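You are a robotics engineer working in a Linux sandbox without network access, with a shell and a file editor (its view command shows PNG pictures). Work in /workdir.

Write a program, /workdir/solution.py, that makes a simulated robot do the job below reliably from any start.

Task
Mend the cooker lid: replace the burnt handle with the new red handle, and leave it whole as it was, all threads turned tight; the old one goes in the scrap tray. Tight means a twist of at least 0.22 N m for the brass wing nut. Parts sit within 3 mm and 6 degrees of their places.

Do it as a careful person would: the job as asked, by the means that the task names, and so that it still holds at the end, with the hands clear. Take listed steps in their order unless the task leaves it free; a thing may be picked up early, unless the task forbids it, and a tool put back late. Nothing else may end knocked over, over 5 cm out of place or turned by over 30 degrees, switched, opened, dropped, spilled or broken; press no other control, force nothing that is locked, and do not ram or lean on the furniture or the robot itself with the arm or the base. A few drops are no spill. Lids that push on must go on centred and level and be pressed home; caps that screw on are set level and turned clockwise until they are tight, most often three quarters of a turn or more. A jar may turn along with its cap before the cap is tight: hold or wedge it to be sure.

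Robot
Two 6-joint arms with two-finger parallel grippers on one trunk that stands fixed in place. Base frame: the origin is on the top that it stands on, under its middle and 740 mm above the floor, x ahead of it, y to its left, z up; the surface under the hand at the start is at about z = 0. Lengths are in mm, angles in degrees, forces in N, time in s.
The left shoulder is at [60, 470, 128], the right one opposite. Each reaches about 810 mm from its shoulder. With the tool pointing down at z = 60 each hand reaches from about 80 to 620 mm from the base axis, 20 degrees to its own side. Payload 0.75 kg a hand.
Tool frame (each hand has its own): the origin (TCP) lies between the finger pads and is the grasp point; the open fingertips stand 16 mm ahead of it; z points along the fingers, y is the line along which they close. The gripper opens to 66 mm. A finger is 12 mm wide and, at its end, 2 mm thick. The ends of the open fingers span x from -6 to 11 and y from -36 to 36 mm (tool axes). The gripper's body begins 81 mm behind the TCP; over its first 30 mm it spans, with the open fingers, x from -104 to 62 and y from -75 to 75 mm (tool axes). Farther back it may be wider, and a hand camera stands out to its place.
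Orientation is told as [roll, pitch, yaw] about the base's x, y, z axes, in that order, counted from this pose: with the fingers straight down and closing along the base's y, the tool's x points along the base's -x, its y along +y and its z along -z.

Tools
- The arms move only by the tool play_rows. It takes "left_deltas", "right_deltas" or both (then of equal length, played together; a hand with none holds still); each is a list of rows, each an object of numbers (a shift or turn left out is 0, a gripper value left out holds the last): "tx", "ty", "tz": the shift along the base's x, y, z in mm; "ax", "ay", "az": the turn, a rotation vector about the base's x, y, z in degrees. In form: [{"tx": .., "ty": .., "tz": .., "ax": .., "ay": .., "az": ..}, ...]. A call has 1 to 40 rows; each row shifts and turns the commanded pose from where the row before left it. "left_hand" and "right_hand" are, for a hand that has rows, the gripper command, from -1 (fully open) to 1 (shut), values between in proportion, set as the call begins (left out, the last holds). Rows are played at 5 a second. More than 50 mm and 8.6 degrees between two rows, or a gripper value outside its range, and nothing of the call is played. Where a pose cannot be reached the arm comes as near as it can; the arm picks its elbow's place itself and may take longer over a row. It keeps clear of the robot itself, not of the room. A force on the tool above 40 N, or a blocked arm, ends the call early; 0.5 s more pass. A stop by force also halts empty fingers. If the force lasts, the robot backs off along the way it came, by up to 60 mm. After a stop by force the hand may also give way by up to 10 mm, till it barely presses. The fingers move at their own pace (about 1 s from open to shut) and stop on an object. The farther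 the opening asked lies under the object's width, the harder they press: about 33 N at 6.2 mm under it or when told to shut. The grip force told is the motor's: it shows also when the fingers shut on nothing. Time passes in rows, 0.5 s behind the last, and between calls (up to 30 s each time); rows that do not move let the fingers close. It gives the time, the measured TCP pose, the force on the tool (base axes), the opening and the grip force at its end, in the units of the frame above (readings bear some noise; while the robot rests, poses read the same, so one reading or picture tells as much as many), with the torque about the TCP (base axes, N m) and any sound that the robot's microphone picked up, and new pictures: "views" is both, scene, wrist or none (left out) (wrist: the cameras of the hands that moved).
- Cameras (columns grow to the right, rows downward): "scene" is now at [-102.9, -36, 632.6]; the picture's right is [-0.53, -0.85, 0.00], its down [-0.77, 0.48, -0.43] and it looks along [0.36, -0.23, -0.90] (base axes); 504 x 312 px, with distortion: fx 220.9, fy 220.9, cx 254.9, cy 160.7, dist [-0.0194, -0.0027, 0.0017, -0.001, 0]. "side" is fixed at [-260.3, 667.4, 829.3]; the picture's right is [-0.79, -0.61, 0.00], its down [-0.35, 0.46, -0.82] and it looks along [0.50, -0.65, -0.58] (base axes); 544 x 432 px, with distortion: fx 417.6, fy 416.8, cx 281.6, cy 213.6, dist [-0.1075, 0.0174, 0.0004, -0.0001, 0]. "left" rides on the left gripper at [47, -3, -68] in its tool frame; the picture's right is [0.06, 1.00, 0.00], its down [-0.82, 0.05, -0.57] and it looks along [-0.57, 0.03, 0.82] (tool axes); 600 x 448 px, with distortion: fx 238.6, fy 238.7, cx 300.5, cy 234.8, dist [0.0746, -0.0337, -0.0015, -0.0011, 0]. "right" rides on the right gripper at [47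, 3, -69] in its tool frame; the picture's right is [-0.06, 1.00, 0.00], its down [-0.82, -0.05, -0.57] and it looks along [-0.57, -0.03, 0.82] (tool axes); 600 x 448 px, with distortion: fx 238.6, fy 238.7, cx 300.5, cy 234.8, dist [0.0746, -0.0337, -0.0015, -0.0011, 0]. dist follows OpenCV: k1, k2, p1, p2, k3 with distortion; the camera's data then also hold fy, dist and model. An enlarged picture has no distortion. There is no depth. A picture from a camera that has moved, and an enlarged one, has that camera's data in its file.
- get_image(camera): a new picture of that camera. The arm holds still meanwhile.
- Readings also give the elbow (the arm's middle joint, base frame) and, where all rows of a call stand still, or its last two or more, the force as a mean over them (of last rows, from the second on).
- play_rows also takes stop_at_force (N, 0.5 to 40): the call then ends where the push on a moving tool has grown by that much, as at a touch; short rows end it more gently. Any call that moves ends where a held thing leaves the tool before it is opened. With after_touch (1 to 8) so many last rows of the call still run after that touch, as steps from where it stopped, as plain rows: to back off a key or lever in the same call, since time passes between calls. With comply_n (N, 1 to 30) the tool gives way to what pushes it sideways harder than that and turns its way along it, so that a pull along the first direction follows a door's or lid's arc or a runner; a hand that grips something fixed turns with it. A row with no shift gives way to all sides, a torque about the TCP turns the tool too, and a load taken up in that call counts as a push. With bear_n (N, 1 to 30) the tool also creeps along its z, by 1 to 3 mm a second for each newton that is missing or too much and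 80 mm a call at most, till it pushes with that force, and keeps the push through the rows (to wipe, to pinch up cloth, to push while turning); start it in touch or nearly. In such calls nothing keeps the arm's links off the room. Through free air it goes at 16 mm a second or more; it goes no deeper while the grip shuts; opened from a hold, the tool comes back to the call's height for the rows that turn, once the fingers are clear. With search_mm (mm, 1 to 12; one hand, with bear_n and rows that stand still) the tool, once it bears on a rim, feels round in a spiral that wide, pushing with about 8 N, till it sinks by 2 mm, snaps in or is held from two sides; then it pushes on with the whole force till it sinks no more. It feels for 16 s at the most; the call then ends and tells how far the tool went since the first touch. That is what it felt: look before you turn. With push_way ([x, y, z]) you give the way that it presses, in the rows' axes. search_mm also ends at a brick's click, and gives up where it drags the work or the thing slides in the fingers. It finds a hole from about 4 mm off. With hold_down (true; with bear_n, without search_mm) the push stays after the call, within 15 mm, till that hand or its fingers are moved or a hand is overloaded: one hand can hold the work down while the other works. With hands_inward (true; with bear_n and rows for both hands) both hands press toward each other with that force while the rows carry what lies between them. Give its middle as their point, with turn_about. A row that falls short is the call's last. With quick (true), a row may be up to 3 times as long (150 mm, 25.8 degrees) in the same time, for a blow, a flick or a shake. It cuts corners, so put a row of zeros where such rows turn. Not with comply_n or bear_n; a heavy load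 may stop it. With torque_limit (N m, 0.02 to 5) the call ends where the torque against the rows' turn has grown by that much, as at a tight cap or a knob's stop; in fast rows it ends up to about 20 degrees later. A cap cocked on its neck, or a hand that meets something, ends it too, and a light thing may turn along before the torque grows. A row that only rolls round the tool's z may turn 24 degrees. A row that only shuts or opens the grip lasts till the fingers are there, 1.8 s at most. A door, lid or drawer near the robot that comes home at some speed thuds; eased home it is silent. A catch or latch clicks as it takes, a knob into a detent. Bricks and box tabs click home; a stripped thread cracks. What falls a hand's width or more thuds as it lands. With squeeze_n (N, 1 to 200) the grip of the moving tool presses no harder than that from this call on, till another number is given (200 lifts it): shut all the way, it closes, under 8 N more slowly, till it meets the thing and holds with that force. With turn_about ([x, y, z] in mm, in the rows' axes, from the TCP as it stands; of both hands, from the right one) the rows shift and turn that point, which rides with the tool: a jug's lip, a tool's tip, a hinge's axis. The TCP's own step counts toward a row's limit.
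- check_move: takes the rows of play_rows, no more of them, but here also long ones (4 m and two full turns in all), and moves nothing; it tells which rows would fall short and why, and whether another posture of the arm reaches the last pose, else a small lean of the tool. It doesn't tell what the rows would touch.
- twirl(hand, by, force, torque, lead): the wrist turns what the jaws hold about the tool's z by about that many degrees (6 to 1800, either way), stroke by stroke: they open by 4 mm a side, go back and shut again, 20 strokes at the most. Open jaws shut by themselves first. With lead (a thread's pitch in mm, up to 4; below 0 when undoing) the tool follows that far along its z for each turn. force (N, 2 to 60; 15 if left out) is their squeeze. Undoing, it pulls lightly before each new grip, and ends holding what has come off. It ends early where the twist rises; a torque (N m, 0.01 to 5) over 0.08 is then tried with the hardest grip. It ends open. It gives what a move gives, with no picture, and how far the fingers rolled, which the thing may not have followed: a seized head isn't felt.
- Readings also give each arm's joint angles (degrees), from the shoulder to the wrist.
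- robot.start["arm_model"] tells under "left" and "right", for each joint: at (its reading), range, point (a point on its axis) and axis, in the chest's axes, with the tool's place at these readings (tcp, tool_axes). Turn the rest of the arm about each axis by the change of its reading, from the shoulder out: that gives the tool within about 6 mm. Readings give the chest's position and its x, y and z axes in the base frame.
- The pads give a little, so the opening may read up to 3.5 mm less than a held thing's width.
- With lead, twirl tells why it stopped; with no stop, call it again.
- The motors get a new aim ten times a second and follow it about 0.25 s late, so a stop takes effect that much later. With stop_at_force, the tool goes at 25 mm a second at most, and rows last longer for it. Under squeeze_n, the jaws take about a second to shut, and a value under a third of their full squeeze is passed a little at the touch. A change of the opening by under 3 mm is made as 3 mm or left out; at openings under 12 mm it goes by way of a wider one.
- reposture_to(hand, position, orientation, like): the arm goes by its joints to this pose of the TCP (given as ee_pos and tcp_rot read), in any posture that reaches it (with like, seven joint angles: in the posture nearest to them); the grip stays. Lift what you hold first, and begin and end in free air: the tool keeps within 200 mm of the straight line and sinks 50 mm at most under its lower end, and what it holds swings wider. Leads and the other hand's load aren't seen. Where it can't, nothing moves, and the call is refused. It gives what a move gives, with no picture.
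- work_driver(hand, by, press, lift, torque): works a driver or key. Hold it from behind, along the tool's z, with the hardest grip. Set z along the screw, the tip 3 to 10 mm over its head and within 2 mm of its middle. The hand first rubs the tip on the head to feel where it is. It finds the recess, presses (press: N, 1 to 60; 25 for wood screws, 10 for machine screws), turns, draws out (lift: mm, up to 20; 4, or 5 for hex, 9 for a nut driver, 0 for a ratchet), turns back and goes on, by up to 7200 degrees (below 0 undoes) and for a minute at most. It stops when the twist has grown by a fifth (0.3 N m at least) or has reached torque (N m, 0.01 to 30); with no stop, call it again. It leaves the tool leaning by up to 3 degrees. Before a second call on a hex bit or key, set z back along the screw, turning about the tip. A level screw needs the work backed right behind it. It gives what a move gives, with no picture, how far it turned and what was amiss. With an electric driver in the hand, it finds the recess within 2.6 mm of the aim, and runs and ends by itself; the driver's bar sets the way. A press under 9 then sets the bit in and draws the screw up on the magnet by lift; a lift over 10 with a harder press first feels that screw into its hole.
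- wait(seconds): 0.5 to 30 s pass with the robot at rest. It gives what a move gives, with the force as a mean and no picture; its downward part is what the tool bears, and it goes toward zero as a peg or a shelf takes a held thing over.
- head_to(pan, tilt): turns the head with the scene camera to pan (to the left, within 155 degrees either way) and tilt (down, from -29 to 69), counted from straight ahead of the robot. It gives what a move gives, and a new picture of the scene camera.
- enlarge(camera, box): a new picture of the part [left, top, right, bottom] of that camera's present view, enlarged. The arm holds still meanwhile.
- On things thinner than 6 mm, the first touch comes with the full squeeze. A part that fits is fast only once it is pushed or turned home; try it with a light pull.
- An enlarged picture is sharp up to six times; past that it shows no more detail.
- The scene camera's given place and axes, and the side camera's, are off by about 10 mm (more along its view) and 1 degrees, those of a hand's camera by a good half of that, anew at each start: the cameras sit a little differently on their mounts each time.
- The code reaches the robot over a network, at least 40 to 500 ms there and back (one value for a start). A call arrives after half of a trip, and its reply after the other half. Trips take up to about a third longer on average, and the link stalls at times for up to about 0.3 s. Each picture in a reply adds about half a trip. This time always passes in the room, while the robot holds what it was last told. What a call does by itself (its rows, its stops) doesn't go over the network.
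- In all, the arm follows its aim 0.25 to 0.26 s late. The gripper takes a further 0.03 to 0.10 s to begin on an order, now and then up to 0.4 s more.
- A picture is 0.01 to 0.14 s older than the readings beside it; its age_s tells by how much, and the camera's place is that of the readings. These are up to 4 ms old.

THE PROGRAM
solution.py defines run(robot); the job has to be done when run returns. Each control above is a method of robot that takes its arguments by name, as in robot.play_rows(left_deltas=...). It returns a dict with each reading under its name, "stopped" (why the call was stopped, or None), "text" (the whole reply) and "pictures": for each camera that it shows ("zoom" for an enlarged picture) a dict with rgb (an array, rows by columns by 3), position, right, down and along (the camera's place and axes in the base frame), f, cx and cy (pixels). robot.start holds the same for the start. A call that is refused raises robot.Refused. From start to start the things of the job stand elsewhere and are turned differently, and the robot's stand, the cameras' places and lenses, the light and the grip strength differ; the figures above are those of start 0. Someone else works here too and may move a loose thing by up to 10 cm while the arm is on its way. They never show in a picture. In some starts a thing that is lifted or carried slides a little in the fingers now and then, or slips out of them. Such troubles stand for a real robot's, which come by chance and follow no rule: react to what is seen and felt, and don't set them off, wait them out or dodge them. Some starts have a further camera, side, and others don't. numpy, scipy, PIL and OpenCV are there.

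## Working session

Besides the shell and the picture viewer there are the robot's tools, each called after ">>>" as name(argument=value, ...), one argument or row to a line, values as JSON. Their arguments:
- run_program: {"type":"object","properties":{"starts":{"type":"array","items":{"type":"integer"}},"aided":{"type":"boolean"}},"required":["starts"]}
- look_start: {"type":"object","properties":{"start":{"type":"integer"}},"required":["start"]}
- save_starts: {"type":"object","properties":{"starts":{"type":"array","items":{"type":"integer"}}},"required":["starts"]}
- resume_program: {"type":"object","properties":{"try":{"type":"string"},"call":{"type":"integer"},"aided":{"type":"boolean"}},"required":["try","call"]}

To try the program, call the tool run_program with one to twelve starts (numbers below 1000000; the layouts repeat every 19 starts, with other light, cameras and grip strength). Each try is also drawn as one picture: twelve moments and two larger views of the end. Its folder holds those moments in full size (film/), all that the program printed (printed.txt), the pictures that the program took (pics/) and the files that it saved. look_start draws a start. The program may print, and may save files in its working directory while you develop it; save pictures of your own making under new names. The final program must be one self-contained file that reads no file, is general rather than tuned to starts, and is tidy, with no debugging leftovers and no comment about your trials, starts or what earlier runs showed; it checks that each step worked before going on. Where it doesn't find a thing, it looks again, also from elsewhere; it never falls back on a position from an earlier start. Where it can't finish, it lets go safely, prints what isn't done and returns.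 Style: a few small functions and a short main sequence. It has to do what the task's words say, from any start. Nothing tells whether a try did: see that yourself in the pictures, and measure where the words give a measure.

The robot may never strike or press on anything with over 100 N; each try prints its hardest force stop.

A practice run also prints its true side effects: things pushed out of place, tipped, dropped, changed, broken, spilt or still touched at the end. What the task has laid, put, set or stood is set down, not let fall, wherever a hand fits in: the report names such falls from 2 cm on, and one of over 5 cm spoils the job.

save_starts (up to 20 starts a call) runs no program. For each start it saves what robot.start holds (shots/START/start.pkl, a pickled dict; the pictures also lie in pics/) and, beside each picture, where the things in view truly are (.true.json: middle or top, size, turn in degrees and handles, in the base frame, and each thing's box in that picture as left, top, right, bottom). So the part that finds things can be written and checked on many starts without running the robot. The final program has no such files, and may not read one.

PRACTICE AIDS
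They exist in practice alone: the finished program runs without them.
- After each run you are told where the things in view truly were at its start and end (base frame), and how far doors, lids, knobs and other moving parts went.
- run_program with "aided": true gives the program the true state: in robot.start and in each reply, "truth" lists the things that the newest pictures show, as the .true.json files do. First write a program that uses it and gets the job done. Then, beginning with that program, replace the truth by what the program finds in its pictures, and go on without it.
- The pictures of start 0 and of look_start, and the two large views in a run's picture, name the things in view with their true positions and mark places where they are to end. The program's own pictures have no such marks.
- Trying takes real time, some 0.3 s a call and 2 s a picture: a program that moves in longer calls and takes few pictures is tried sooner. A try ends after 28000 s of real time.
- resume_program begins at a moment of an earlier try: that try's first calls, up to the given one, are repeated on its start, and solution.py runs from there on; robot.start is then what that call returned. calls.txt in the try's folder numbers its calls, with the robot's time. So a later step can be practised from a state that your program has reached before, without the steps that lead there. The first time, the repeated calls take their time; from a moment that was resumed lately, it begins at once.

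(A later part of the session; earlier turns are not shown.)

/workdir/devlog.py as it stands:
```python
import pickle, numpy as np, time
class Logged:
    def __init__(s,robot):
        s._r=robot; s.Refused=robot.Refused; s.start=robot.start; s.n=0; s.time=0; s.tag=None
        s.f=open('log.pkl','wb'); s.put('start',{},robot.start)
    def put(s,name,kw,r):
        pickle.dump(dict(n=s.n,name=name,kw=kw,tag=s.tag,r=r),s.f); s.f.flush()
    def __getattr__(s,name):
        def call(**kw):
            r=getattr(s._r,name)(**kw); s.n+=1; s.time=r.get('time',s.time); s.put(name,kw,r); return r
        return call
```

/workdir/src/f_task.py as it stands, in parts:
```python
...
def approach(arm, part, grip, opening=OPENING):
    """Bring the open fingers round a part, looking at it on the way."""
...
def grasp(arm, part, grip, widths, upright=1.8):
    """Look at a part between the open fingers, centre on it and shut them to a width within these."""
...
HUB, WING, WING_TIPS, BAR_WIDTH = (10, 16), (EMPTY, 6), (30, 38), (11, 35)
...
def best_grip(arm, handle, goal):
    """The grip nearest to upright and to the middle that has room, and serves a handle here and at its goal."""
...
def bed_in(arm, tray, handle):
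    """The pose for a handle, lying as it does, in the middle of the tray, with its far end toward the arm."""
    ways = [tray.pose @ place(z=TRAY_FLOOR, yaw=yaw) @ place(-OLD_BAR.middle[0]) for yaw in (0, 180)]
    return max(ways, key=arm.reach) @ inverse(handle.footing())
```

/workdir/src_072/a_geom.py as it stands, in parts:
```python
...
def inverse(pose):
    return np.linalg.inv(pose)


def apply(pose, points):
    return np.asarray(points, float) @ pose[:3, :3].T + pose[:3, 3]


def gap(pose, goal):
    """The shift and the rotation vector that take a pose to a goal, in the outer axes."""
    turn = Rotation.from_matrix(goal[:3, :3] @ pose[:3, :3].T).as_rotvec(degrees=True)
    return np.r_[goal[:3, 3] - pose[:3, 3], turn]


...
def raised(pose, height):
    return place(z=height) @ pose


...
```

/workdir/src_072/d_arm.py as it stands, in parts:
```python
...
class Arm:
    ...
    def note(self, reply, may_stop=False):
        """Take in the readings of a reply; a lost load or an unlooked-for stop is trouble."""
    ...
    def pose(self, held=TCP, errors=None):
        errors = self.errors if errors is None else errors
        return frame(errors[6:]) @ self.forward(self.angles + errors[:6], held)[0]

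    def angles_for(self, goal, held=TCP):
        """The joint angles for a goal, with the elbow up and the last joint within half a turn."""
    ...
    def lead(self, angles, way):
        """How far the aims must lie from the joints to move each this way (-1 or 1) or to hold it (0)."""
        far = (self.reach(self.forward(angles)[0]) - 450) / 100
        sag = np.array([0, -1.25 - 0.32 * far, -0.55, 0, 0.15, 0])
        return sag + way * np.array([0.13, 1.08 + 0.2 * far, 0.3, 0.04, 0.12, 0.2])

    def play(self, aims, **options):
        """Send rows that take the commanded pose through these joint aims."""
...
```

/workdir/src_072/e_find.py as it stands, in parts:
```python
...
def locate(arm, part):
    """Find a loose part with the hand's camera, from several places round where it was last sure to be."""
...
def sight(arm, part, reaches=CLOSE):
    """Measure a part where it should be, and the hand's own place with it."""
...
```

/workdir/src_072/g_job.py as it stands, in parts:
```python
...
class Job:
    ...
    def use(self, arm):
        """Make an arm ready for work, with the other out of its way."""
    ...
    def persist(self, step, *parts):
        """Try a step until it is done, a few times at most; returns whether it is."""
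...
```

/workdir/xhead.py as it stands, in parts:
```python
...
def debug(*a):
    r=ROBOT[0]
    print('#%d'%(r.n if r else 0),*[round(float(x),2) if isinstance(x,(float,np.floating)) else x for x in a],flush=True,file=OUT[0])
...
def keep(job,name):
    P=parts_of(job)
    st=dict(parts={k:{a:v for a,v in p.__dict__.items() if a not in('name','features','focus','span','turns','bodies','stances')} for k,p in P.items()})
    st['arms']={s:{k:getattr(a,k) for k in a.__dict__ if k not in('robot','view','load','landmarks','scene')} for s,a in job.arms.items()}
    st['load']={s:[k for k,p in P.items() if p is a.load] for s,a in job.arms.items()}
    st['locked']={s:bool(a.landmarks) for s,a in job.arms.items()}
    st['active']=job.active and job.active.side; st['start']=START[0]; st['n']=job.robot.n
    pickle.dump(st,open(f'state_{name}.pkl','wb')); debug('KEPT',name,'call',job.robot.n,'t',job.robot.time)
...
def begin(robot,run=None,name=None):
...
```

View /workdir/pics/m113.png

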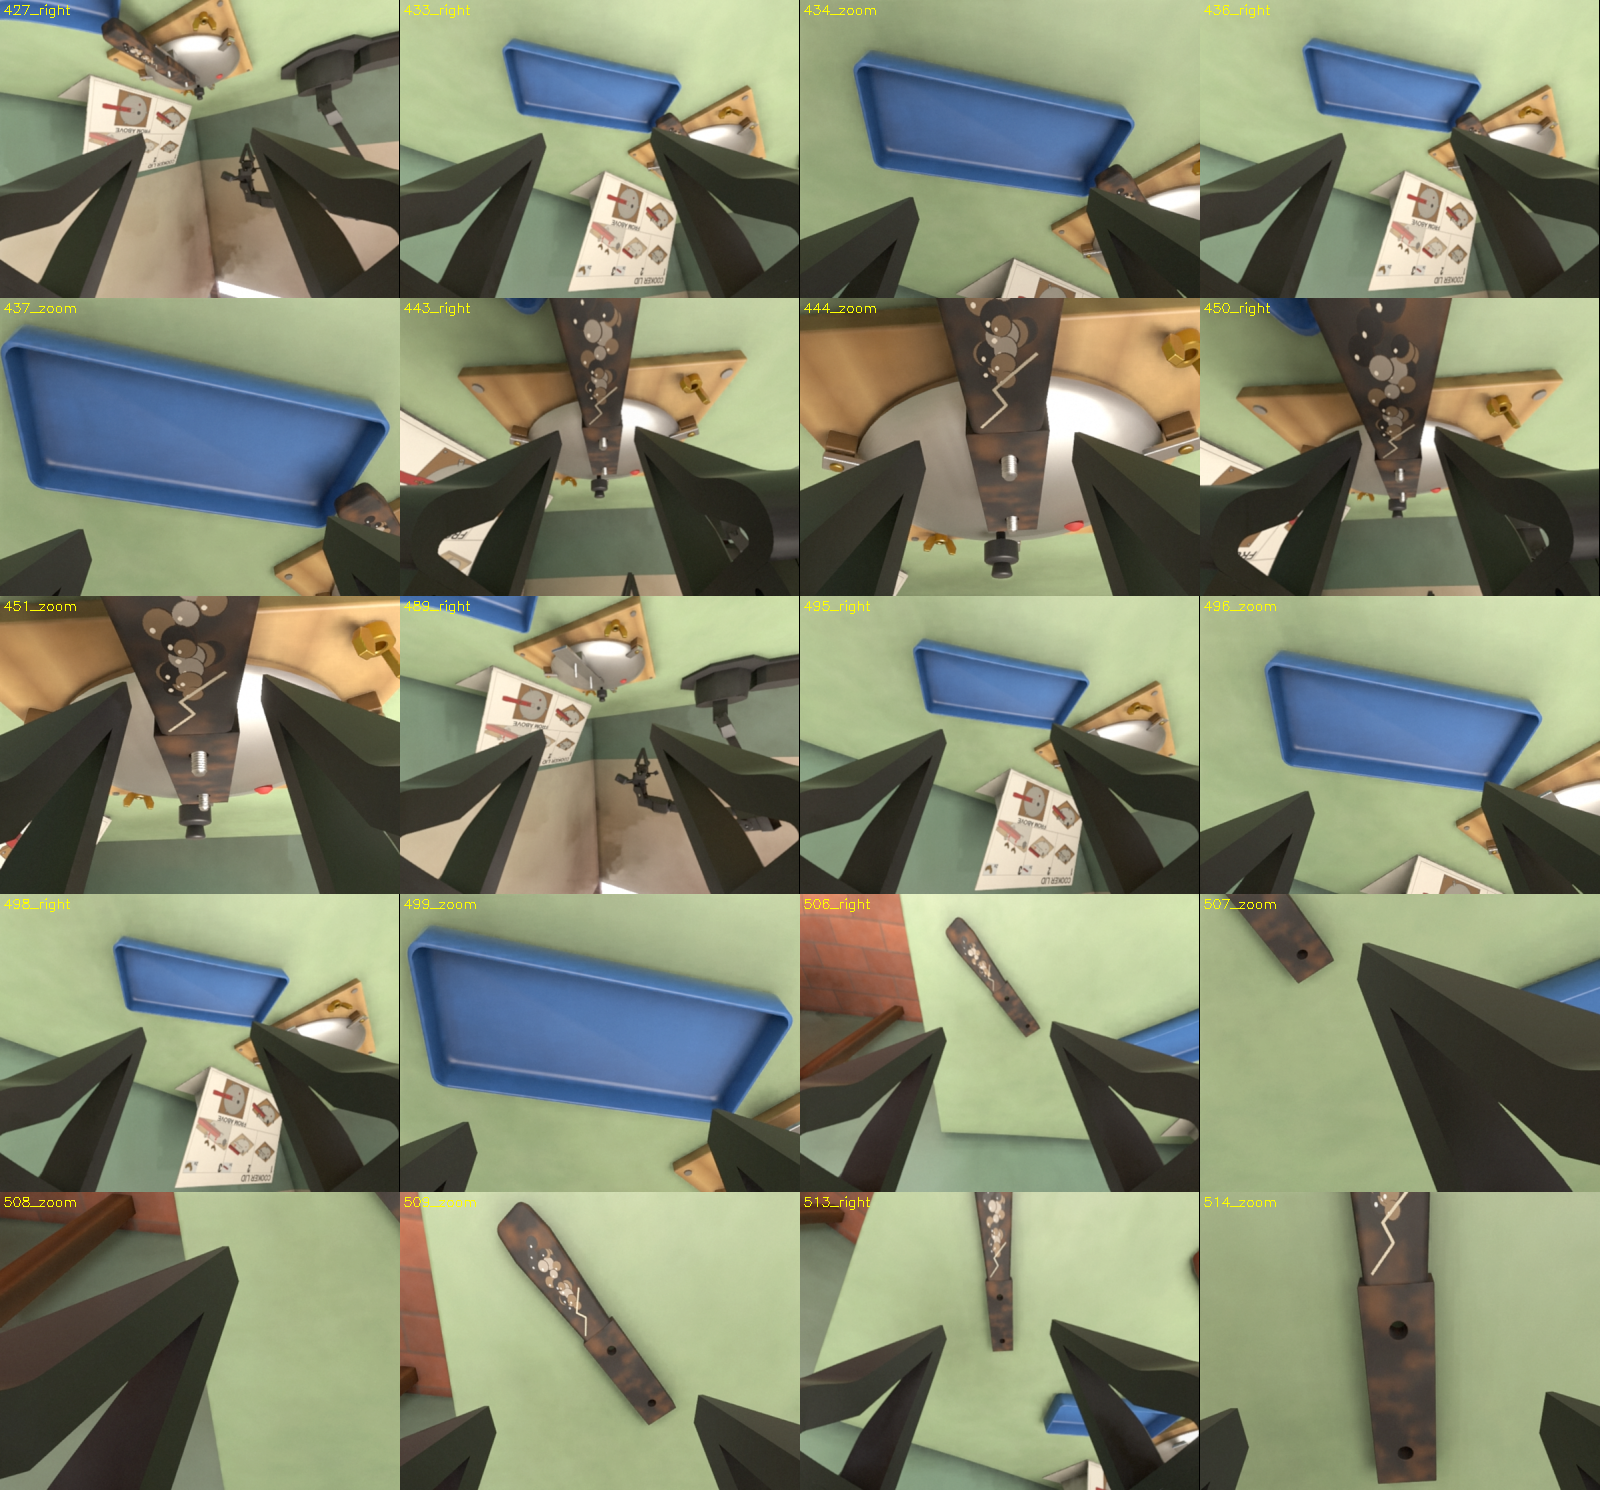

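View /workdir/pics/m.png

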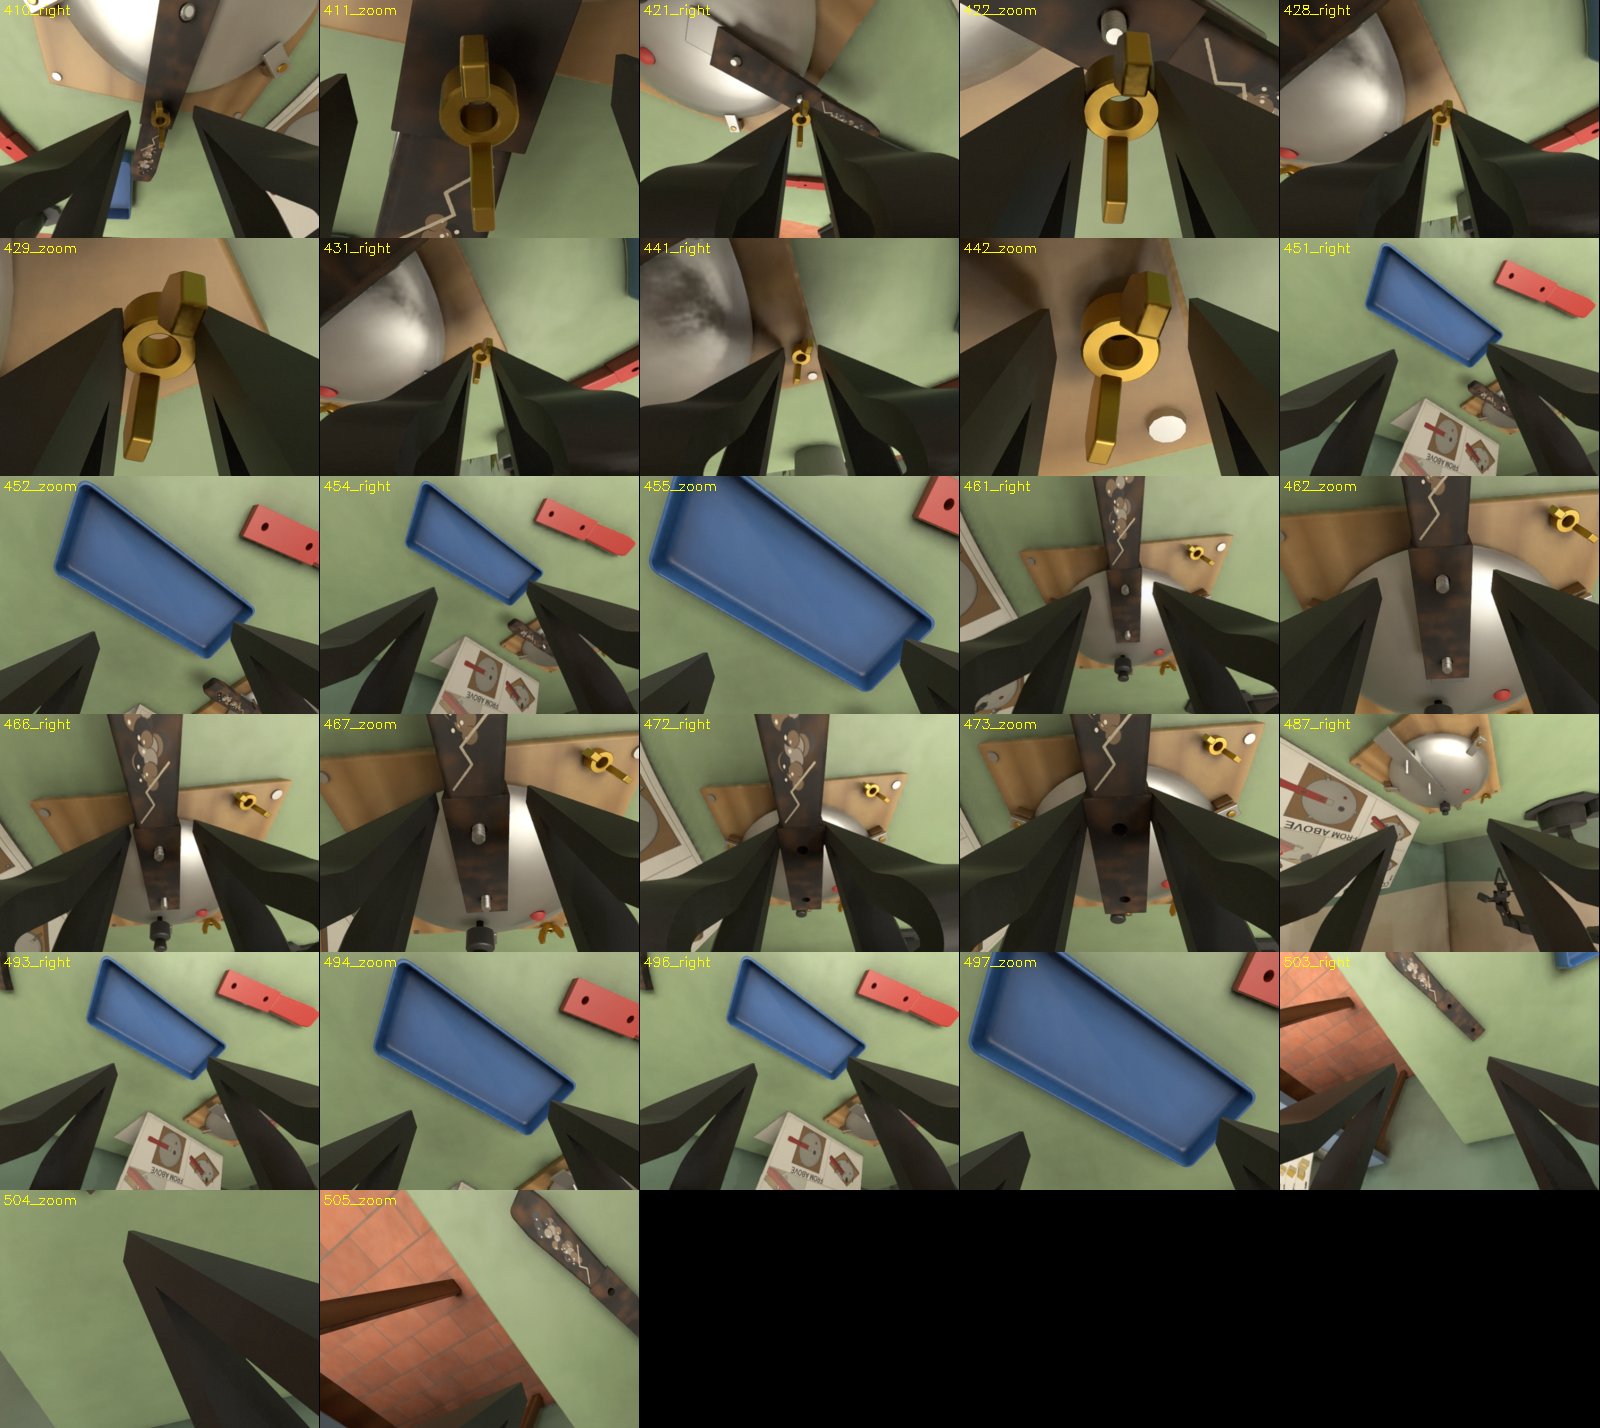

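```bash
cd /workdir; cat > solution.py <<'E'
exec(open('/workdir/xhead.py').read())
def run(robot):
    job=begin(robot); robot=job.robot; c=job.scene
    job.persist(job.look_around)
    for n in c.nuts: job.persist(job.take_off,n)
    arm=job.use(job.arms['right']); locate(arm,c.tray); sight(arm,c.tray)
    grip=best_grip(arm,c.old,bed_in(arm,c.tray,c.old))
    approach(arm,c.old,grip); keep(job,'g')
    pickle.dump(grip,open('grip.pkl','wb'))
    grasp(arm,c.old,grip,BAR_WIDTH)
    seat=c.old.pose
    def show(tag):
        r=robot.wait(seconds=0.5); arm.note(r,True); h=inverse(seat)@arm.pose(c.old.held)
        debug(tag,'holes',apply(h,[(0,0,0),(60,0,0)]).ravel(),'turn',gap(np.eye(4),h)[3:],'F',r['right_wrist_force'],'T',r['right_torque'],'q',arm.angles)
    show('held')
    goal=arm.angles_for(raised(arm.pose(),36)); start=arm.angles.copy(); step=goal-start
    short=np.clip(arm.aim-arm.angles-arm.lead(arm.angles,arm.way),-0.4,0.4); way=np.sign(step)*(abs(step)>0.03)
    debug('step',step)
    for q in np.linspace(start,goal,13)[1:]:
        try: arm.play([q+arm.lead(q,way)+short])
        except Trouble as t: print(t); break
        show('lift')
E
python3 - <<'E'
import glob,re
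for d in sorted(glob.glob('/workdir/runs/0[34][0-9]_start*/dbg.txt')):
    t=open(d).read().split('\n')
    for i,l in enumerate(t):
        if 'gripped burnt' in l:
            g=[x for x in t[:i] if ' grip (' in x][-1:]; h=[x for x in t[i:i+4] if 'in hand' in x][:1]
            print(d.split('/')[3],g[0].split(' ',1)[1] if g else '',l.split('width')[1],h[0].split('handle')[1][:50] if h else '')
            break
E
```

```text
031_start21 grip (75, 5) 0.5  29.6 [ 0.38  0.54  0.37  0.11  0.11 -0.14]  0 29.6 [-0.91 -0.41  0.49  0.36  0.2   0.05] [[66
031_start22 grip (75, 0) 0.0  29.2 [-0.41 -0.33  1.16 -0.06  0.41  0.62]  0 29.2 [-0.93  0.35  0.25 -0.48  0.3  -0.35] [[63
031_start23 grip (75, 15) 1.5  29.2 [-0.49  0.95  1.04  0.4   0.24  0.14]  0 29.2 [-0.98  0.39  0.23 -0.42 -0.06  0.2 ] [[59
031_start24 grip (75, 0) 0.0  29.4 [ 0.37  1.06  0.38 -0.06  0.18 -0.3 ]  0 29.4 [-0.16 -0.4   0.09 -0.17  0.01 -0.07] [[65
031_start25 grip (75, 20) 2.0  29.2 [-0.58 -1.72 -0.39 -0.79  0.68  0.38]  0 29.2 [ 0.03  0.66 -0.22 -0.44  0.28  0.15] [[77
031_start27 grip (75, 10) 1.07  29.4 [ 0.1   1.42  0.79  0.19  0.01 -0.28]  0 29.4 [-0.64 -0.2   0.38 -0.04  0.31  0.24] [[66
031_start28 grip (75, 0) 0.0  29.1 [ 0.25 -0.1   0.55 -0.24 -0.16  0.24]  0 29.1 [-0.76 -0.32 -0.29  0.66  0.22  0.02] [[71
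031_start29 grip (75, 0) 0.0  29.5 [ 0.59  0.92  2.15  0.27 -0.39 -0.21]  0 29.5 [-0.25 -0.72 -0.22 -0.15  0.27  0.13] [[68
031_start30 grip (105, 25) 3.5  27.0 [ 0.81 -0.64 -0.67 -0.54 -0.96  0.21]  0 27.0 [ 0.51 -0.95 -0.53  0.15  0.13 -0.57] [[88
031_start31 grip (75, 0) 0.0  29.3 [ 0.5  -0.63 -0.58 -0.58 -0.06  0.08]  0 29.3 [-0.27 -0.47 -0.26  0.72  0.34  0.06] [[68
031_start32 grip (75, 0) 0.0  29.4 [ 0.1   0.87  2.15 -0.41  0.11  0.14]  0 29.4 [-0.13 -0.17 -0.23  0.84  0.11  0.26] [[69
034_start34 grip (75, 0) 0.0  29.2 [-0.34 -0.79  0.2   0.15  0.1  -0.42]  0 29.2 [-0.81  0.34 -0.04 -0.04  0.12  0.08] [[65
034_start35 grip (75, 0) 0.0  29.4 [-0.04  0.46  1.23 -0.31  0.15 -0.06]  0 29.4 [ 0.15 -0.05 -0.86 -0.09  0.2  -0.01] [[68
034_start36 grip (75, 0) 0.0  29.3 [ 0.2  -0.12 -0.23 -0.35 -0.18 -0.13]  0 29.3 [-0.65 -0.3  -0.37  0.51  0.24  0.07] [[67
034_start37 grip (105, 25) 3.5  26.9 [-0.45 -0.11 -0.79  0.31 -0.57  0.12]  0 26.9 [-0.38  0.18  0.37 -0.52  0.39  0.09] [[84
034_start38 grip (75, 0) 0.0  29.2 [ 0.11 -0.27  1.6  -0.08  0.04  1.53]  0 29.2 [ 0.56 -0.19 -0.29 -0.22  0.18 -0.72] [[65
034_start39 grip (75, 0) 0.0  29.3 [ 0.25 -0.29  0.21 -0.71  0.41  0.31]  0 29.3 [-1.27 -0.16  0.21  0.7   0.32 -0.09] [[65
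034_start40 grip (75, 5) 0.5  29.2 [-0.42 -0.57  0.57  0.18  0.36  0.09]  0 29.2 [-0.9   0.53 -0.91  0.9   0.21 -0.06] [[70
034_start41 grip (75, 0) 0.0  29.2 [-0.35 -0.62 -0.38 -0.64  0.16 -0.04]  0 29.2 [-0.43  0.35  0.16 -0.15  0.32  0.1 ] [[65
034_start42 grip (75, 15) 1.5  29.2 [ 0.02  0.01  1.47  0.09 -0.11  0.3 ]  0 29.2 [-0.67 -0.02 -0.16  0.44  0.19 -0.01] [[75
034_start43 grip (75, 0) 0.0  29.2 [ 0.4  -0.42 -1.35 -0.76 -0.27  0.67]  0 29.2 [-1.23 -0.45  0.4   1.17  0.17 -0.43] [[63
034_start44 grip (75, 20) 2.0  29.2 [ 0.07 -0.83  0.59 -0.54  0.45  0.01]  0 29.2 [ 0.29 -0.05  0.23  0.01  0.31 -0.02] [[68
034_start45 grip (105, 25) 3.5  27.1 [-0.68  0.28  0.99 -0.13 -0.09  0.16]  0 27.1 [-0.44  0.6   0.88 -0.24  0.22  0.75] [[89
036_start29 grip (75, 0) 0.0  29.5 [ 0.14 -0.16  1.48 -0.17  0.18  0.13]  0 29.5 [ 0.86 -0.21 -0.03 -0.56  0.4   0.03] [[69
036_start34 grip (75, 0) 0.0  29.2 [-0.27  0.11  0.78 -0.05 -0.09 -0.08]  0 29.2 [-1.23  0.22  0.24  0.24  0.2   0.07] [[64
036_start38 grip (75, 0) 0.0  29.2 [ 0.06 -0.47  0.26 -0.58  0.11 -0.11]  0 29.2 [-1.29 -0.02  0.11  0.33  0.2   0.13] [[62
036_start40 grip (75, 5) 0.5  29.2 [ 0.08  0.3   1.11 -0.12  0.43  0.27]  0 29.2 [-0.1  -0.09 -0.4  -0.08  0.23  0.06] [[71
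040_start40 grip (75, 5) 0.5  29.2 [ 0.1   0.07 -1.21 -0.56 -0.24 -0.08]  0 29.2 [-0.43 -0.18 -0.19  0.06  0.24  0.03] [[68
041_start46 grip (75, 10) 1.0  29.3 [ 0.4  -0.48  0.59 -0.57 -0.13  0.09]  0 29.3 [ 0.05 -0.44 -0.52  0.2   0.41  0.14] [[70
041_start47 grip (75, 0) 0.0  29.4 [-0.13  0.29  0.18 -0.15  0.25  0.09]  0 29.4 [ 0.01  0.02  0.03 -0.67  0.34  0.03] [[61
041_start48 grip (75, 0) 0.0  29.1 [ 0.23 -0.8  -1.82 -0.39  0.23 -0.23]  0 29.1 [-0.36 -0.24 -0.77  0.5   0.09  0.06] [[65
041_start49 grip (105, 25) 3.5  27.0 [-0.77 -0.88  1.26 -0.31 -0.02  0.18]  0 27.0 [ 0.41  0.52 -0.68 -0.85  0.23  0.32] [[80
041_start50 grip (75, 0) 0.0  29.4 [ 0.36  0.59  0.36 -0.15  0.39  0.03]  0 29.4 [-0.68 -0.34 -0.36  0.38  0.25  0.14] [[69
041_start51 grip (75, 0) 0.0  29.2 [-0.09 -0.94 -1.74 -0.14  0.16 -0.12]  0 29.2 [-1.09  0.05  0.49 -0.04  0.22  0.07] [[72
041_start52 grip (75, 10) 1.0  29.2 [ 1.17 -0.51 -0.14 -0.25  0.1   0.29]  0 29.2 [-0.69 -1.11  0.16  0.55  0.21 -0.  ] [[74
041_start53 grip (75, 0) 0.0  29.1 [-0.48 -0.17 -1.52 -0.06  0.23  0.03]  0 29.1 [-0.6   0.38  0.13 -0.15  0.31  0.03] [[71
041_start54 grip (75, 0) 0.0  29.2 [ 0.06  0.35  1.12 -0.36  0.05 -0.2 ] 
041_start55 grip (75, 0) 0.0  29.2 [ 0.48 -0.58 -0.77 -0.3  -0.38 -0.18]  0 29.2 [-0.83 -0.42 -0.12  1.17  0.23  0.21] [[73
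041_start56 grip (90, 25) 3.3  25.7 [-0.46 -1.1  -0.17  0.01  0.16  0.16]  0 25.7 [-0.28  0.36 -0.2  -0.41  0.29 -0.03] [[79
041_start57 grip (75, 0) 0.0  29.1 [-0.29 -0.08  1.48 -0.28 -0.04 -0.  ] 
044_start49 grip (105, 25) 3.5  27.0 [-0.94 -0.71  0.5  -0.51  0.24  0.56]  0 27.0 [ 0.45  0.67 -0.48 -0.85  0.19  0.65] [[82
045_start49 grip (105, 25) 3.5  27.0 [-0.4  -0.29  0.15  0.04  0.06  0.33]  0 27.0 [-0.06  0.24  0.04 -0.4  -0.02  0.25] [[81
046_start40 grip (75, 5) 0.5  29.2 [ 0.14 -0.5   0.9  -0.31 -0.75  0.01]  0 29.2 [ 0.02 -0.31 -0.32  0.15  0.33 -0.  ] [[68
047_start40 grip (75, 0) 0.0  15.3 [ 0.4  -0.27 -0.01 -0.32 -0.12  0.16]  0 15.3 [-0.79 -0.25  0.16 -0.31  0.34  0.08] [[60
048_start40 grip (75, 0) 0.0  15.5 [-0.13  0.08  0.21  0.08 -0.13  0.26]  0 15.5 [ 0.01  0.49  0.31  0.41 -0.4   0.02] [[63
```

>>> run_program(
  starts=[113,106,102,101],
  aided=true,
)

```text
start 113: the program ran to its end; ended at 745 s after 438 calls; force stops 0; side effects: pc burnt is still touched; picture: runs/074_start113/film.png
truly, at the start (base frame, mm): red handle middle [191.0, -185.0, 8.0], turned -87.0 degrees; brass wing nut middle [350.0, 175.0, 76.0], turned -90.0 degrees; brass wing nut middle [350.0, 115.0, 76.0], turned -90.0 degrees; burnt handle middle [350.0, 98.0, 58.0], turned -90.0 degrees; scrap top [415.0, -77.0, 4.0], turned -55.0 degrees; scrap tray middle [415.0, -77.0, 15.0], turned -55.0 degrees; leaflet middle [642.0, 338.0, 133.0], turned -84.0 degrees
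truly, at the end (base frame, mm): red handle middle [191.0, -185.0, 8.0], turned -87.0 degrees; brass wing nut middle [426.0, 333.0, 24.0], turned -34.0 degrees; brass wing nut middle [272.0, 107.0, 24.0], turned -33.0 degrees; burnt handle middle [350.0, 98.0, 96.0], turned -90.0 degrees; scrap top [415.0, -77.0, 4.0], turned -55.0 degrees; scrap tray middle [415.0, -77.0, 15.0], turned -55.0 degrees; leaflet middle [642.0, 338.0, 133.0], turned -84.0 degrees

start 106: the program ran to its end; ended at 715 s after 442 calls; force stops 0; side effects: pc burnt is still touched; picture: runs/074_start106/film.png
truly, at the start (base frame, mm): red handle middle [165.0, -136.0, 8.0], turned 135.0 degrees; brass wing nut middle [350.0, 175.0, 76.0], turned -90.0 degrees; brass wing nut middle [350.0, 115.0, 76.0], turned -90.0 degrees; burnt handle middle [350.0, 98.0, 58.0], turned -90.0 degrees; scrap top [455.0, -165.0, 4.0], turned -63.0 degrees; scrap tray middle [455.0, -165.0, 15.0], turned -63.0 degrees; leaflet middle [636.0, 262.0, 133.0], turned -98.0 degrees
truly, at the end (base frame, mm): red handle middle [165.0, -136.0, 8.0], turned 135.0 degrees; brass wing nut middle [425.0, 336.0, 24.0], turned -34.0 degrees; brass wing nut middle [272.0, 105.0, 24.0], turned -33.0 degrees; burnt handle middle [349.0, 97.0, 95.0], turned -90.0 degrees; scrap top [455.0, -165.0, 4.0], turned -63.0 degrees; scrap tray middle [455.0, -165.0, 15.0], turned -63.0 degrees; leaflet middle [636.0, 262.0, 133.0], turned -98.0 degrees

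start 102: the program ran to its end; ended at 778 s after 446 calls; force stops 0; side effects: pc burnt is still touched; picture: runs/074_start102/film.png
truly, at the start (base frame, mm): red handle middle [148.0, -13.0, 8.0], turned 55.0 degrees; brass wing nut middle [350.0, 175.0, 76.0], turned -90.0 degrees; brass wing nut middle [350.0, 115.0, 76.0], turned -90.0 degrees; burnt handle middle [350.0, 98.0, 58.0], turned -90.0 degrees; scrap top [479.0, -93.0, 4.0], turned -99.0 degrees; scrap tray middle [479.0, -93.0, 15.0], turned -99.0 degrees; leaflet middle [621.0, 276.0, 133.0], turned -100.0 degrees
truly, at the end (base frame, mm): red handle middle [148.0, -13.0, 8.0], turned 55.0 degrees; brass wing nut middle [431.0, 332.0, 24.0], turned -35.0 degrees; brass wing nut middle [270.0, 106.0, 24.0], turned -33.0 degrees; burnt handle middle [350.0, 97.0, 98.0], turned -90.0 degrees; scrap top [479.0, -93.0, 4.0], turned -99.0 degrees; scrap tray middle [479.0, -93.0, 15.0], turned -99.0 degrees; leaflet middle [621.0, 276.0, 133.0], turned -100.0 degrees

start 101: the program ran to its end; ended at 667 s after 429 calls; force stops 0; side effects: pc burnt is still touched; picture: runs/074_start101/film.png
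truly, at the start (base frame, mm): red handle middle [177.0, -31.0, 8.0], turned -133.0 degrees; brass wing nut middle [250.0, 175.0, 76.0], turned -90.0 degrees; brass wing nut middle [250.0, 115.0, 76.0], turned -90.0 degrees; burnt handle middle [250.0, 98.0, 58.0], turned -90.0 degrees; scrap top [150.0, -213.0, 4.0], turned -161.0 degrees; leaflet middle [504.0, 158.0, 133.0], turned -84.0 degrees; scrap tray middle [150.0, -213.0, 15.0], turned -161.0 degrees
truly, at the end (base frame, mm): red handle middle [177.0, -31.0, 8.0], turned -133.0 degrees; brass wing nut middle [171.0, 106.0, 24.0], turned -34.0 degrees; brass wing nut middle [328.0, 336.0, 24.0], turned -33.0 degrees; burnt handle middle [250.0, 98.0, 93.0], turned -90.0 degrees; scrap top [150.0, -213.0, 4.0], turned -161.0 degrees; leaflet middle [504.0, 158.0, 133.0], turned -84.0 degrees; scrap tray middle [150.0, -213.0, 15.0], turned -161.0 degrees
```

```bash
cd /workdir; ls; ls runs | tail -20; for d in runs/074_start*; do echo == $d; grep -E 'held|lift|step|grip \(' $d/dbg.txt | head -40; done
```

```text
__pycache__
ba0.py
ba1.pkl
ba1.py
build.py
counter.txt
dev.py
dev_066.py
devlog.py
f1.py
fallback_033.py
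final_043.py
final_049.py
final_064.py
final_072.py
fr.pkl
g_f.py
g_h.py
g_l.pkl
g_l.py
geo.py
inj.py
k1.py
k2.py
k3.py
k4.py
k5.py
k6.py
k7.py
k8.py
kin.py
lay.py
lint.py
lm.py
mont.py
pics
plot.py
runs
shots
solution.py
src
src_017
src_027
src_032
src_034
src_037
src_041
src_043
src_046
src_049
src_064
src_072
src_old
start0
state_hover.pkl
state_hub.pkl
state_off.pkl
state_s0.pkl
state_s1.pkl
state_s10.pkl
state_s11.pkl
state_s2.pkl
state_s3.pkl
state_s4.pkl
state_s5.pkl
state_s6.pkl
state_s7.pkl
state_s8.pkl
state_s9.pkl
state_tips.pkl
summ.py
t10.py
t11.py
t12.py
t13.py
t14.py
t15.py
t16.py
t17.py
t18.py
t19.py
t2.py
t20.py
t21.py
t22.py
t23.py
t24.py
t25.py
t26.py
t27.py
t28.py
t29.py
t3.py
t30.py
t31.py
t32.py
t33.py
t34.py
t35.py
t4.py
t5.py
t6.py
t7.py
t8.py
t9.py
t_find.py
tracks.pkl
v.py
vis.py
xhead.py
072_start96
072_start97
072_start98
072_start99
073_start106
073_start107
073_start108
073_start109
073_start110
073_start111
073_start112
073_start113
073_start114
073_start115
073_start116
073_start117
074_start101
074_start102
074_start106
074_start113
== runs/074_start101
#388 grip (75, 20) 2.16
#405 held holes [-0.   0.1  0.1 60.   0.1  0.1] turn [-0.  0.  0.] F [0.4, -0.5, 0.1] T [-0.01, 0.03, -0.04] q [ 70.92  42.72  57.42   3.81  60.7  -23.32]
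#405 step [ 0.   -1.22 -4.69 -0.37  5.87  0.85]
#407 lift holes [-0.31  0.01  2.71 59.69  0.04  2.7 ] turn [-0.    0.    0.03] F [-0.2, -0.2, -2.8] T [0.08, -0.05, 0.01] q [ 70.93  42.67  57.     3.79  61.17 -23.27]
#409 lift holes [-0.63  0.09  5.64 59.37  0.26  5.62] turn [-0.01  0.01  0.17] F [0.2, -0.7, -3.3] T [0.08, -0.02, -0.01] q [ 70.9   42.65  56.47   3.82  61.72 -23.38]
#411 lift holes [-1.27  0.09  9.68 58.73  0.3   9.55] turn [-0.02  0.12  0.21] F [0.4, -1.3, -2.8] T [0.1, -0.03, 0.0] q [ 70.9   42.58  55.88   3.84  62.3  -23.34]
#413 lift holes [-0.94 -0.09 11.35 59.05  0.15 11.33] turn [-0.02  0.02  0.23] F [-0.3, -0.3, -3.4] T [0.09, -0.01, -0.03] q [ 70.91  42.5   55.65   3.78  62.69 -23.29]
#415 lift holes [-0.31  0.55 13.29 59.69  0.44 13.4 ] turn [-0.11 -0.11 -0.11] F [0.4, -0.7, -3.0] T [0.08, -0.01, -0.02] q [ 70.89  42.38  55.43   3.69  63.13 -22.88]
#417 lift holes [-0.07  0.5  15.04 59.92  0.31 15.26] turn [-0.11 -0.21 -0.18] F [-0.1, 0.5, -4.1] T [0.12, 0.02, -0.01] q [ 70.92  42.33  55.14   3.59  63.56 -22.71]
#419 lift holes [ 0.11  0.31 18.05 60.11  0.16 18.27] turn [-0.12 -0.21 -0.15] F [-0.1, -0.6, -2.8] T [0.09, -0.01, 0.0] q [ 70.92  42.17  54.86   3.58  64.   -22.67]
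#421 lift holes [ 0.29  0.01 20.78 60.29 -0.01 20.99] turn [-0.12 -0.2  -0.02] F [-0.4, -0.4, -3.2] T [0.09, -0.01, 0.03] q [ 70.91  42.03  54.6    3.6   64.41 -22.76]
#423 lift holes [ 0.58 -0.27 24.08 60.58 -0.27 24.29] turn [-0.12 -0.2   0.01] F [0.9, 0.9, -3.3] T [0.07, -0.03, -0.01] q [ 70.92  41.83  54.32   3.59  64.88 -22.72]
#425 lift holes [ 0.03 -0.29 28.72 60.03 -0.23 28.83] turn [-0.13 -0.1   0.05] F [-0.1, -0.4, -3.7] T [0.08, 0.01, 0.02] q [ 70.92  41.76  53.6    3.61  65.58 -22.68]
#427 lift holes [-0.07 -0.17 31.23 59.93 -0.08 31.33] turn [-0.13 -0.09  0.08] F [-0.3, -0.8, -3.0] T [0.1, -0.03, 0.01] q [ 70.9   41.75  53.16   3.6   66.04 -22.67]
#429 lift holes [ 0.02 -0.36 34.34 60.02 -0.23 34.43] turn [-0.13 -0.09  0.12] F [-0.1, -0.5, -3.4] T [0.11, 0.0, 0.04] q [ 70.91  41.64  52.75   3.58  66.55 -22.63]
== runs/074_start102
#406 grip (105, 25) 3.5
#422 held holes [-0.1 -0.   0.1 59.9 -0.   0.1] turn [-0. -0.  0.] F [0.9, 1.0, -0.6] T [-0.07, 0.09, 0.0] q [ 58.21  44.03  55.61  12.06  61.05 -35.02]
#422 step [ 0.   -1.05 -4.98 -0.7   5.86  1.62]
#424 lift holes [-1.16 -0.95  6.16 58.84 -0.65  6.15] turn [-0.09  0.01  0.29] F [-0.5, 0.0, -2.8] T [0.06, -0.08, -0.01] q [ 58.24  44.07  54.39  12.09  62.3  -34.96]
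#426 lift holes [-0.85 -1.24  9.09 59.15 -0.87  9.07] turn [-0.18  0.02  0.35] F [0.8, 0.0, -2.8] T [0.04, -0.05, -0.03] q [ 58.2   43.92  54.11  12.14  62.79 -34.95]
#428 lift holes [-0.69  0.02 14.38 59.31  0.16 14.07] turn [0.1  0.3  0.13] F [2.7, 4.9, -1.6] T [-0.13, 0.09, 0.04] q [ 58.17  43.43  54.15  11.99  62.79 -34.72]
#430 lift holes [-0.86  0.04 18.42 59.14  0.2  17.79] turn [0.3  0.6  0.15] F [3.4, 5.6, -1.2] T [0.0, 0.01, -0.01] q [ 58.17  43.04  54.28  12.    62.71 -34.76]
#432 lift holes [-0.62 -0.11 20.76 59.38 -0.05 20.23] turn [0.1  0.5  0.06] F [-0.2, 0.0, -3.5] T [0.05, 0.02, 0.0] q [ 58.16  43.01  53.82  12.    63.34 -34.5 ]
#434 lift holes [-0.21 -0.17 22.24 59.79 -0.21 21.72] turn [ 0.1   0.5  -0.04] F [2.1, 2.3, -2.2] T [0.07, -0.06, -0.01] q [ 58.17  42.82  53.88  11.95  63.45 -34.36]
#436 lift holes [ 0.24 -0.5  25.58 60.24 -0.47 25.16] turn [0.01 0.41 0.03] F [0.4, 1.0, -2.8] T [0.07, -0.02, 0.0] q [ 58.14  42.73  53.35  11.92  64.2  -34.26]
#438 lift holes [ 0.98 -1.47 28.2  60.98 -1.32 27.88] turn [0.   0.31 0.15] F [-0.4, 0.8, -3.5] T [0.11, -0.05, -0.02] q [ 58.17  42.47  53.26  11.85  64.64 -34.23]
#440 lift holes [-0.06 -1.13 33.87 59.93 -0.89 33.23] turn [0.11 0.61 0.23] F [1.4, -0.9, -2.8] T [0.08, -0.02, 0.01] q [ 58.15  42.4   52.49  11.91  65.18 -34.21]
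#442 lift holes [ 0.48 -1.   34.97 60.48 -0.86 34.44] turn [0.1  0.51 0.14] F [0.8, 2.1, -2.3] T [0.08, -0.04, 0.04] q [ 58.15  42.3   52.39  11.79  65.43 -34.03]
#444 lift holes [ 0.54 -1.22 37.61 60.53 -1.   37.17] turn [0.01 0.41 0.21] F [-0.1, 0.1, -2.9] T [0.08, -0.01, 0.0] q [ 58.14  42.37  51.71  11.77  66.18 -33.92]
#446 lift holes [ 0.76 -1.11 40.2  60.76 -0.98 39.77] turn [0.   0.41 0.12] F [0.7, 0.1, -2.2] T [0.05, -0.04, -0.03] q [ 58.14  42.25  51.43  11.7   66.55 -33.72]
== runs/074_start106
#404 grip (105, 25) 3.5
#418 held holes [ 0.1  0.1  0.1 60.1  0.1  0.1] turn [0. 0. 0.] F [1.3, 0.4, 0.0] T [0.04, -0.01, -0.03] q [ 58.13  43.04  57.55  13.33  59.5  -39.83]
#418 step [-0.   -1.37 -4.43 -0.8   5.61  1.67]
#420 lift holes [ 0.36 -0.22  4.1  60.36 -0.43  4.11] turn [-0.19 -0.01 -0.2 ] F [0.7, 2.4, -2.3] T [-0.08, 0.01, -0.03] q [ 58.15  42.75  57.29  13.31  60.08 -39.43]
#422 lift holes [-0.43  0.18  7.59 59.57  0.04  7.38] turn [-0.11  0.2  -0.13] F [-0.7, -0.7, -4.8] T [0.06, -0.06, -0.01] q [ 58.12  42.68  56.88  13.35  60.36 -39.46]
#424 lift holes [-0.15 -0.15  9.9  59.84 -0.28  9.69] turn [-0.11  0.2  -0.12] F [0.0, 0.1, -3.7] T [0.07, -0.05, -0.05] q [ 58.13  42.47  56.81  13.31  60.63 -39.38]
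#426 lift holes [ 0.02 -0.56 12.22 60.02 -0.57 12.01] turn [-0.11  0.2  -0.01] F [-0.8, -0.5, -2.8] T [0.04, -0.06, 0.0] q [ 58.12  42.32  56.64  13.31  60.96 -39.41]
#428 lift holes [-1.06  0.05 17.62 58.94  0.02 17.29] turn [-0.04  0.31 -0.03] F [-0.9, -1.3, -2.5] T [0.06, -0.01, -0.04] q [ 58.14  42.31  55.68  13.17  61.76 -39.13]
#430 lift holes [-0.55 -0.49 19.04 59.45 -0.46 18.82] turn [-0.12  0.21  0.02] F [0.1, -0.1, -4.4] T [0.07, -0.01, -0.02] q [ 58.13  42.2   55.55  13.16  62.14 -39.08]
#432 lift holes [-0.61 -0.7  23.15 59.38 -0.6  22.82] turn [-0.04  0.32  0.1 ] F [-1.4, -0.3, -3.7] T [0.09, -0.01, -0.03] q [ 58.14  41.95  55.28  13.12  62.52 -39.04]
#434 lift holes [-0.01 -0.56 24.96 59.99 -0.51 24.74] turn [-0.13  0.21  0.05] F [-0.5, -0.9, -2.6] T [0.06, 0.0, -0.02] q [ 58.1   41.86  55.03  13.07  62.98 -38.9 ]
#436 lift holes [-0.23 -0.61 27.47 59.77 -0.54 27.24] turn [-0.13  0.22  0.07] F [-0.1, 0.0, -2.5] T [0.04, -0.01, -0.02] q [ 58.11  41.83  54.61  13.01  63.42 -38.77]
#438 lift holes [-0.25 -0.65 29.87 59.75 -0.57 29.65] turn [-0.13  0.22  0.08] F [0.0, 1.4, -4.1] T [0.05, -0.01, -0.02] q [ 58.11  41.76  54.28  12.97  63.81 -38.67]
#440 lift holes [-0.05 -0.72 32.89 59.95 -0.62 32.77] turn [-0.13  0.12  0.1 ] F [-0.1, 0.5, -3.1] T [0.03, -0.01, -0.03] q [ 58.12  41.69  53.76  12.83  64.46 -38.49]
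#442 lift holes [ 0.08 -0.83 36.91 60.08 -0.65 36.67] turn [-0.05  0.23  0.17] F [0.5, 0.0, -3.3] T [0.06, -0.02, 0.0] q [ 58.11  41.44  53.51  12.81  64.83 -38.48]
== runs/074_start113
#398 grip (105, 25) 3.5
#414 held holes [-0.85  0.47  0.68 59.15  0.48  0.47] turn [0.18 0.21 0.01] F [2.3, 4.4, 0.9] T [-0.08, 0.05, 0.0] q [ 58.68  43.89  56.58  11.15  60.16 -38.55]
#414 step [-0.   -1.14 -4.82 -0.73  5.78  1.63]
#416 lift holes [ 0.3   0.23  5.61 60.3   0.3   5.49] turn [0.36 0.12 0.06] F [1.9, 1.8, -2.7] T [0.01, 0.01, 0.0] q [ 58.7   43.38  56.53  10.87  60.69 -38.4 ]
#418 lift holes [ 0.22  0.06  7.42 60.22  0.14  7.3 ] turn [0.36 0.12 0.08] F [0.4, -0.5, -3.7] T [0.09, -0.04, -0.02] q [ 58.71  43.3   56.31  10.84  60.97 -38.32]
#420 lift holes [ 0.05 -0.56 10.96 60.05 -0.34 10.82] turn [0.36 0.13 0.21] F [-0.7, -0.5, -2.8] T [0.07, -0.04, 0.0] q [ 58.74  43.17  55.88  10.81  61.54 -38.28]
#422 lift holes [-0.39 -0.02 14.94 59.61 -0.02 14.82] turn [ 0.25  0.11 -0.  ] F [0.0, -0.1, -3.8] T [0.02, -0.06, -0.02] q [ 58.74  43.17  55.11  10.71  62.3  -37.82]
#424 lift holes [-0.97 -0.18 19.68 59.03 -0.03 19.45] turn [0.25 0.22 0.14] F [-0.9, -0.3, -2.8] T [0.05, -0.05, -0.01] q [ 58.73  43.12  54.36  10.74  63.03 -37.81]
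#426 lift holes [-0.98  0.05 22.18 59.02  0.11 21.84] turn [0.24 0.32 0.05] F [-0.6, -0.8, -2.7] T [0.11, -0.02, 0.01] q [ 58.71  42.97  54.22  10.75  63.22 -37.68]
#428 lift holes [-1.43 -0.04 26.29 58.57  0.06 25.95] turn [0.24 0.32 0.1 ] F [-0.3, -1.3, -2.4] T [0.07, -0.05, -0.02] q [ 58.73  42.97  53.43  10.67  63.99 -37.5 ]
#430 lift holes [-1.08 -0.34 27.9  58.92 -0.21 27.67] turn [0.24 0.22 0.12] F [-0.3, -0.2, -2.8] T [0.02, -0.05, -0.01] q [ 58.75  42.88  53.22  10.57  64.36 -37.39]
#432 lift holes [-0.67 -0.42 29.71 59.33 -0.34 29.48] turn [0.15 0.22 0.07] F [-1.0, 0.2, -4.0] T [0.05, -0.04, -0.02] q [ 58.72  42.76  53.1   10.61  64.65 -37.3 ]
#434 lift holes [-0.64 -0.64 32.72 59.36 -0.53 32.49] turn [0.15 0.22 0.1 ] F [-0.9, 0.2, -3.3] T [0.06, -0.05, -0.01] q [ 58.73  42.66  52.7   10.56  65.14 -37.19]
#436 lift holes [-0.47 -0.6  35.64 59.53 -0.45 35.51] turn [0.15 0.12 0.14] F [0.1, -1.4, -3.3] T [0.05, -0.04, -0.02] q [ 58.72  42.66  52.08  10.45  65.83 -37.05]
#438 lift holes [ 0.08 -1.1  37.36 60.08 -0.89 37.34] turn [0.06 0.02 0.21] F [-0.1, -0.6, -3.3] T [0.06, -0.02, 0.01] q [ 58.71  42.58  51.84  10.45  66.29 -37.01]
```

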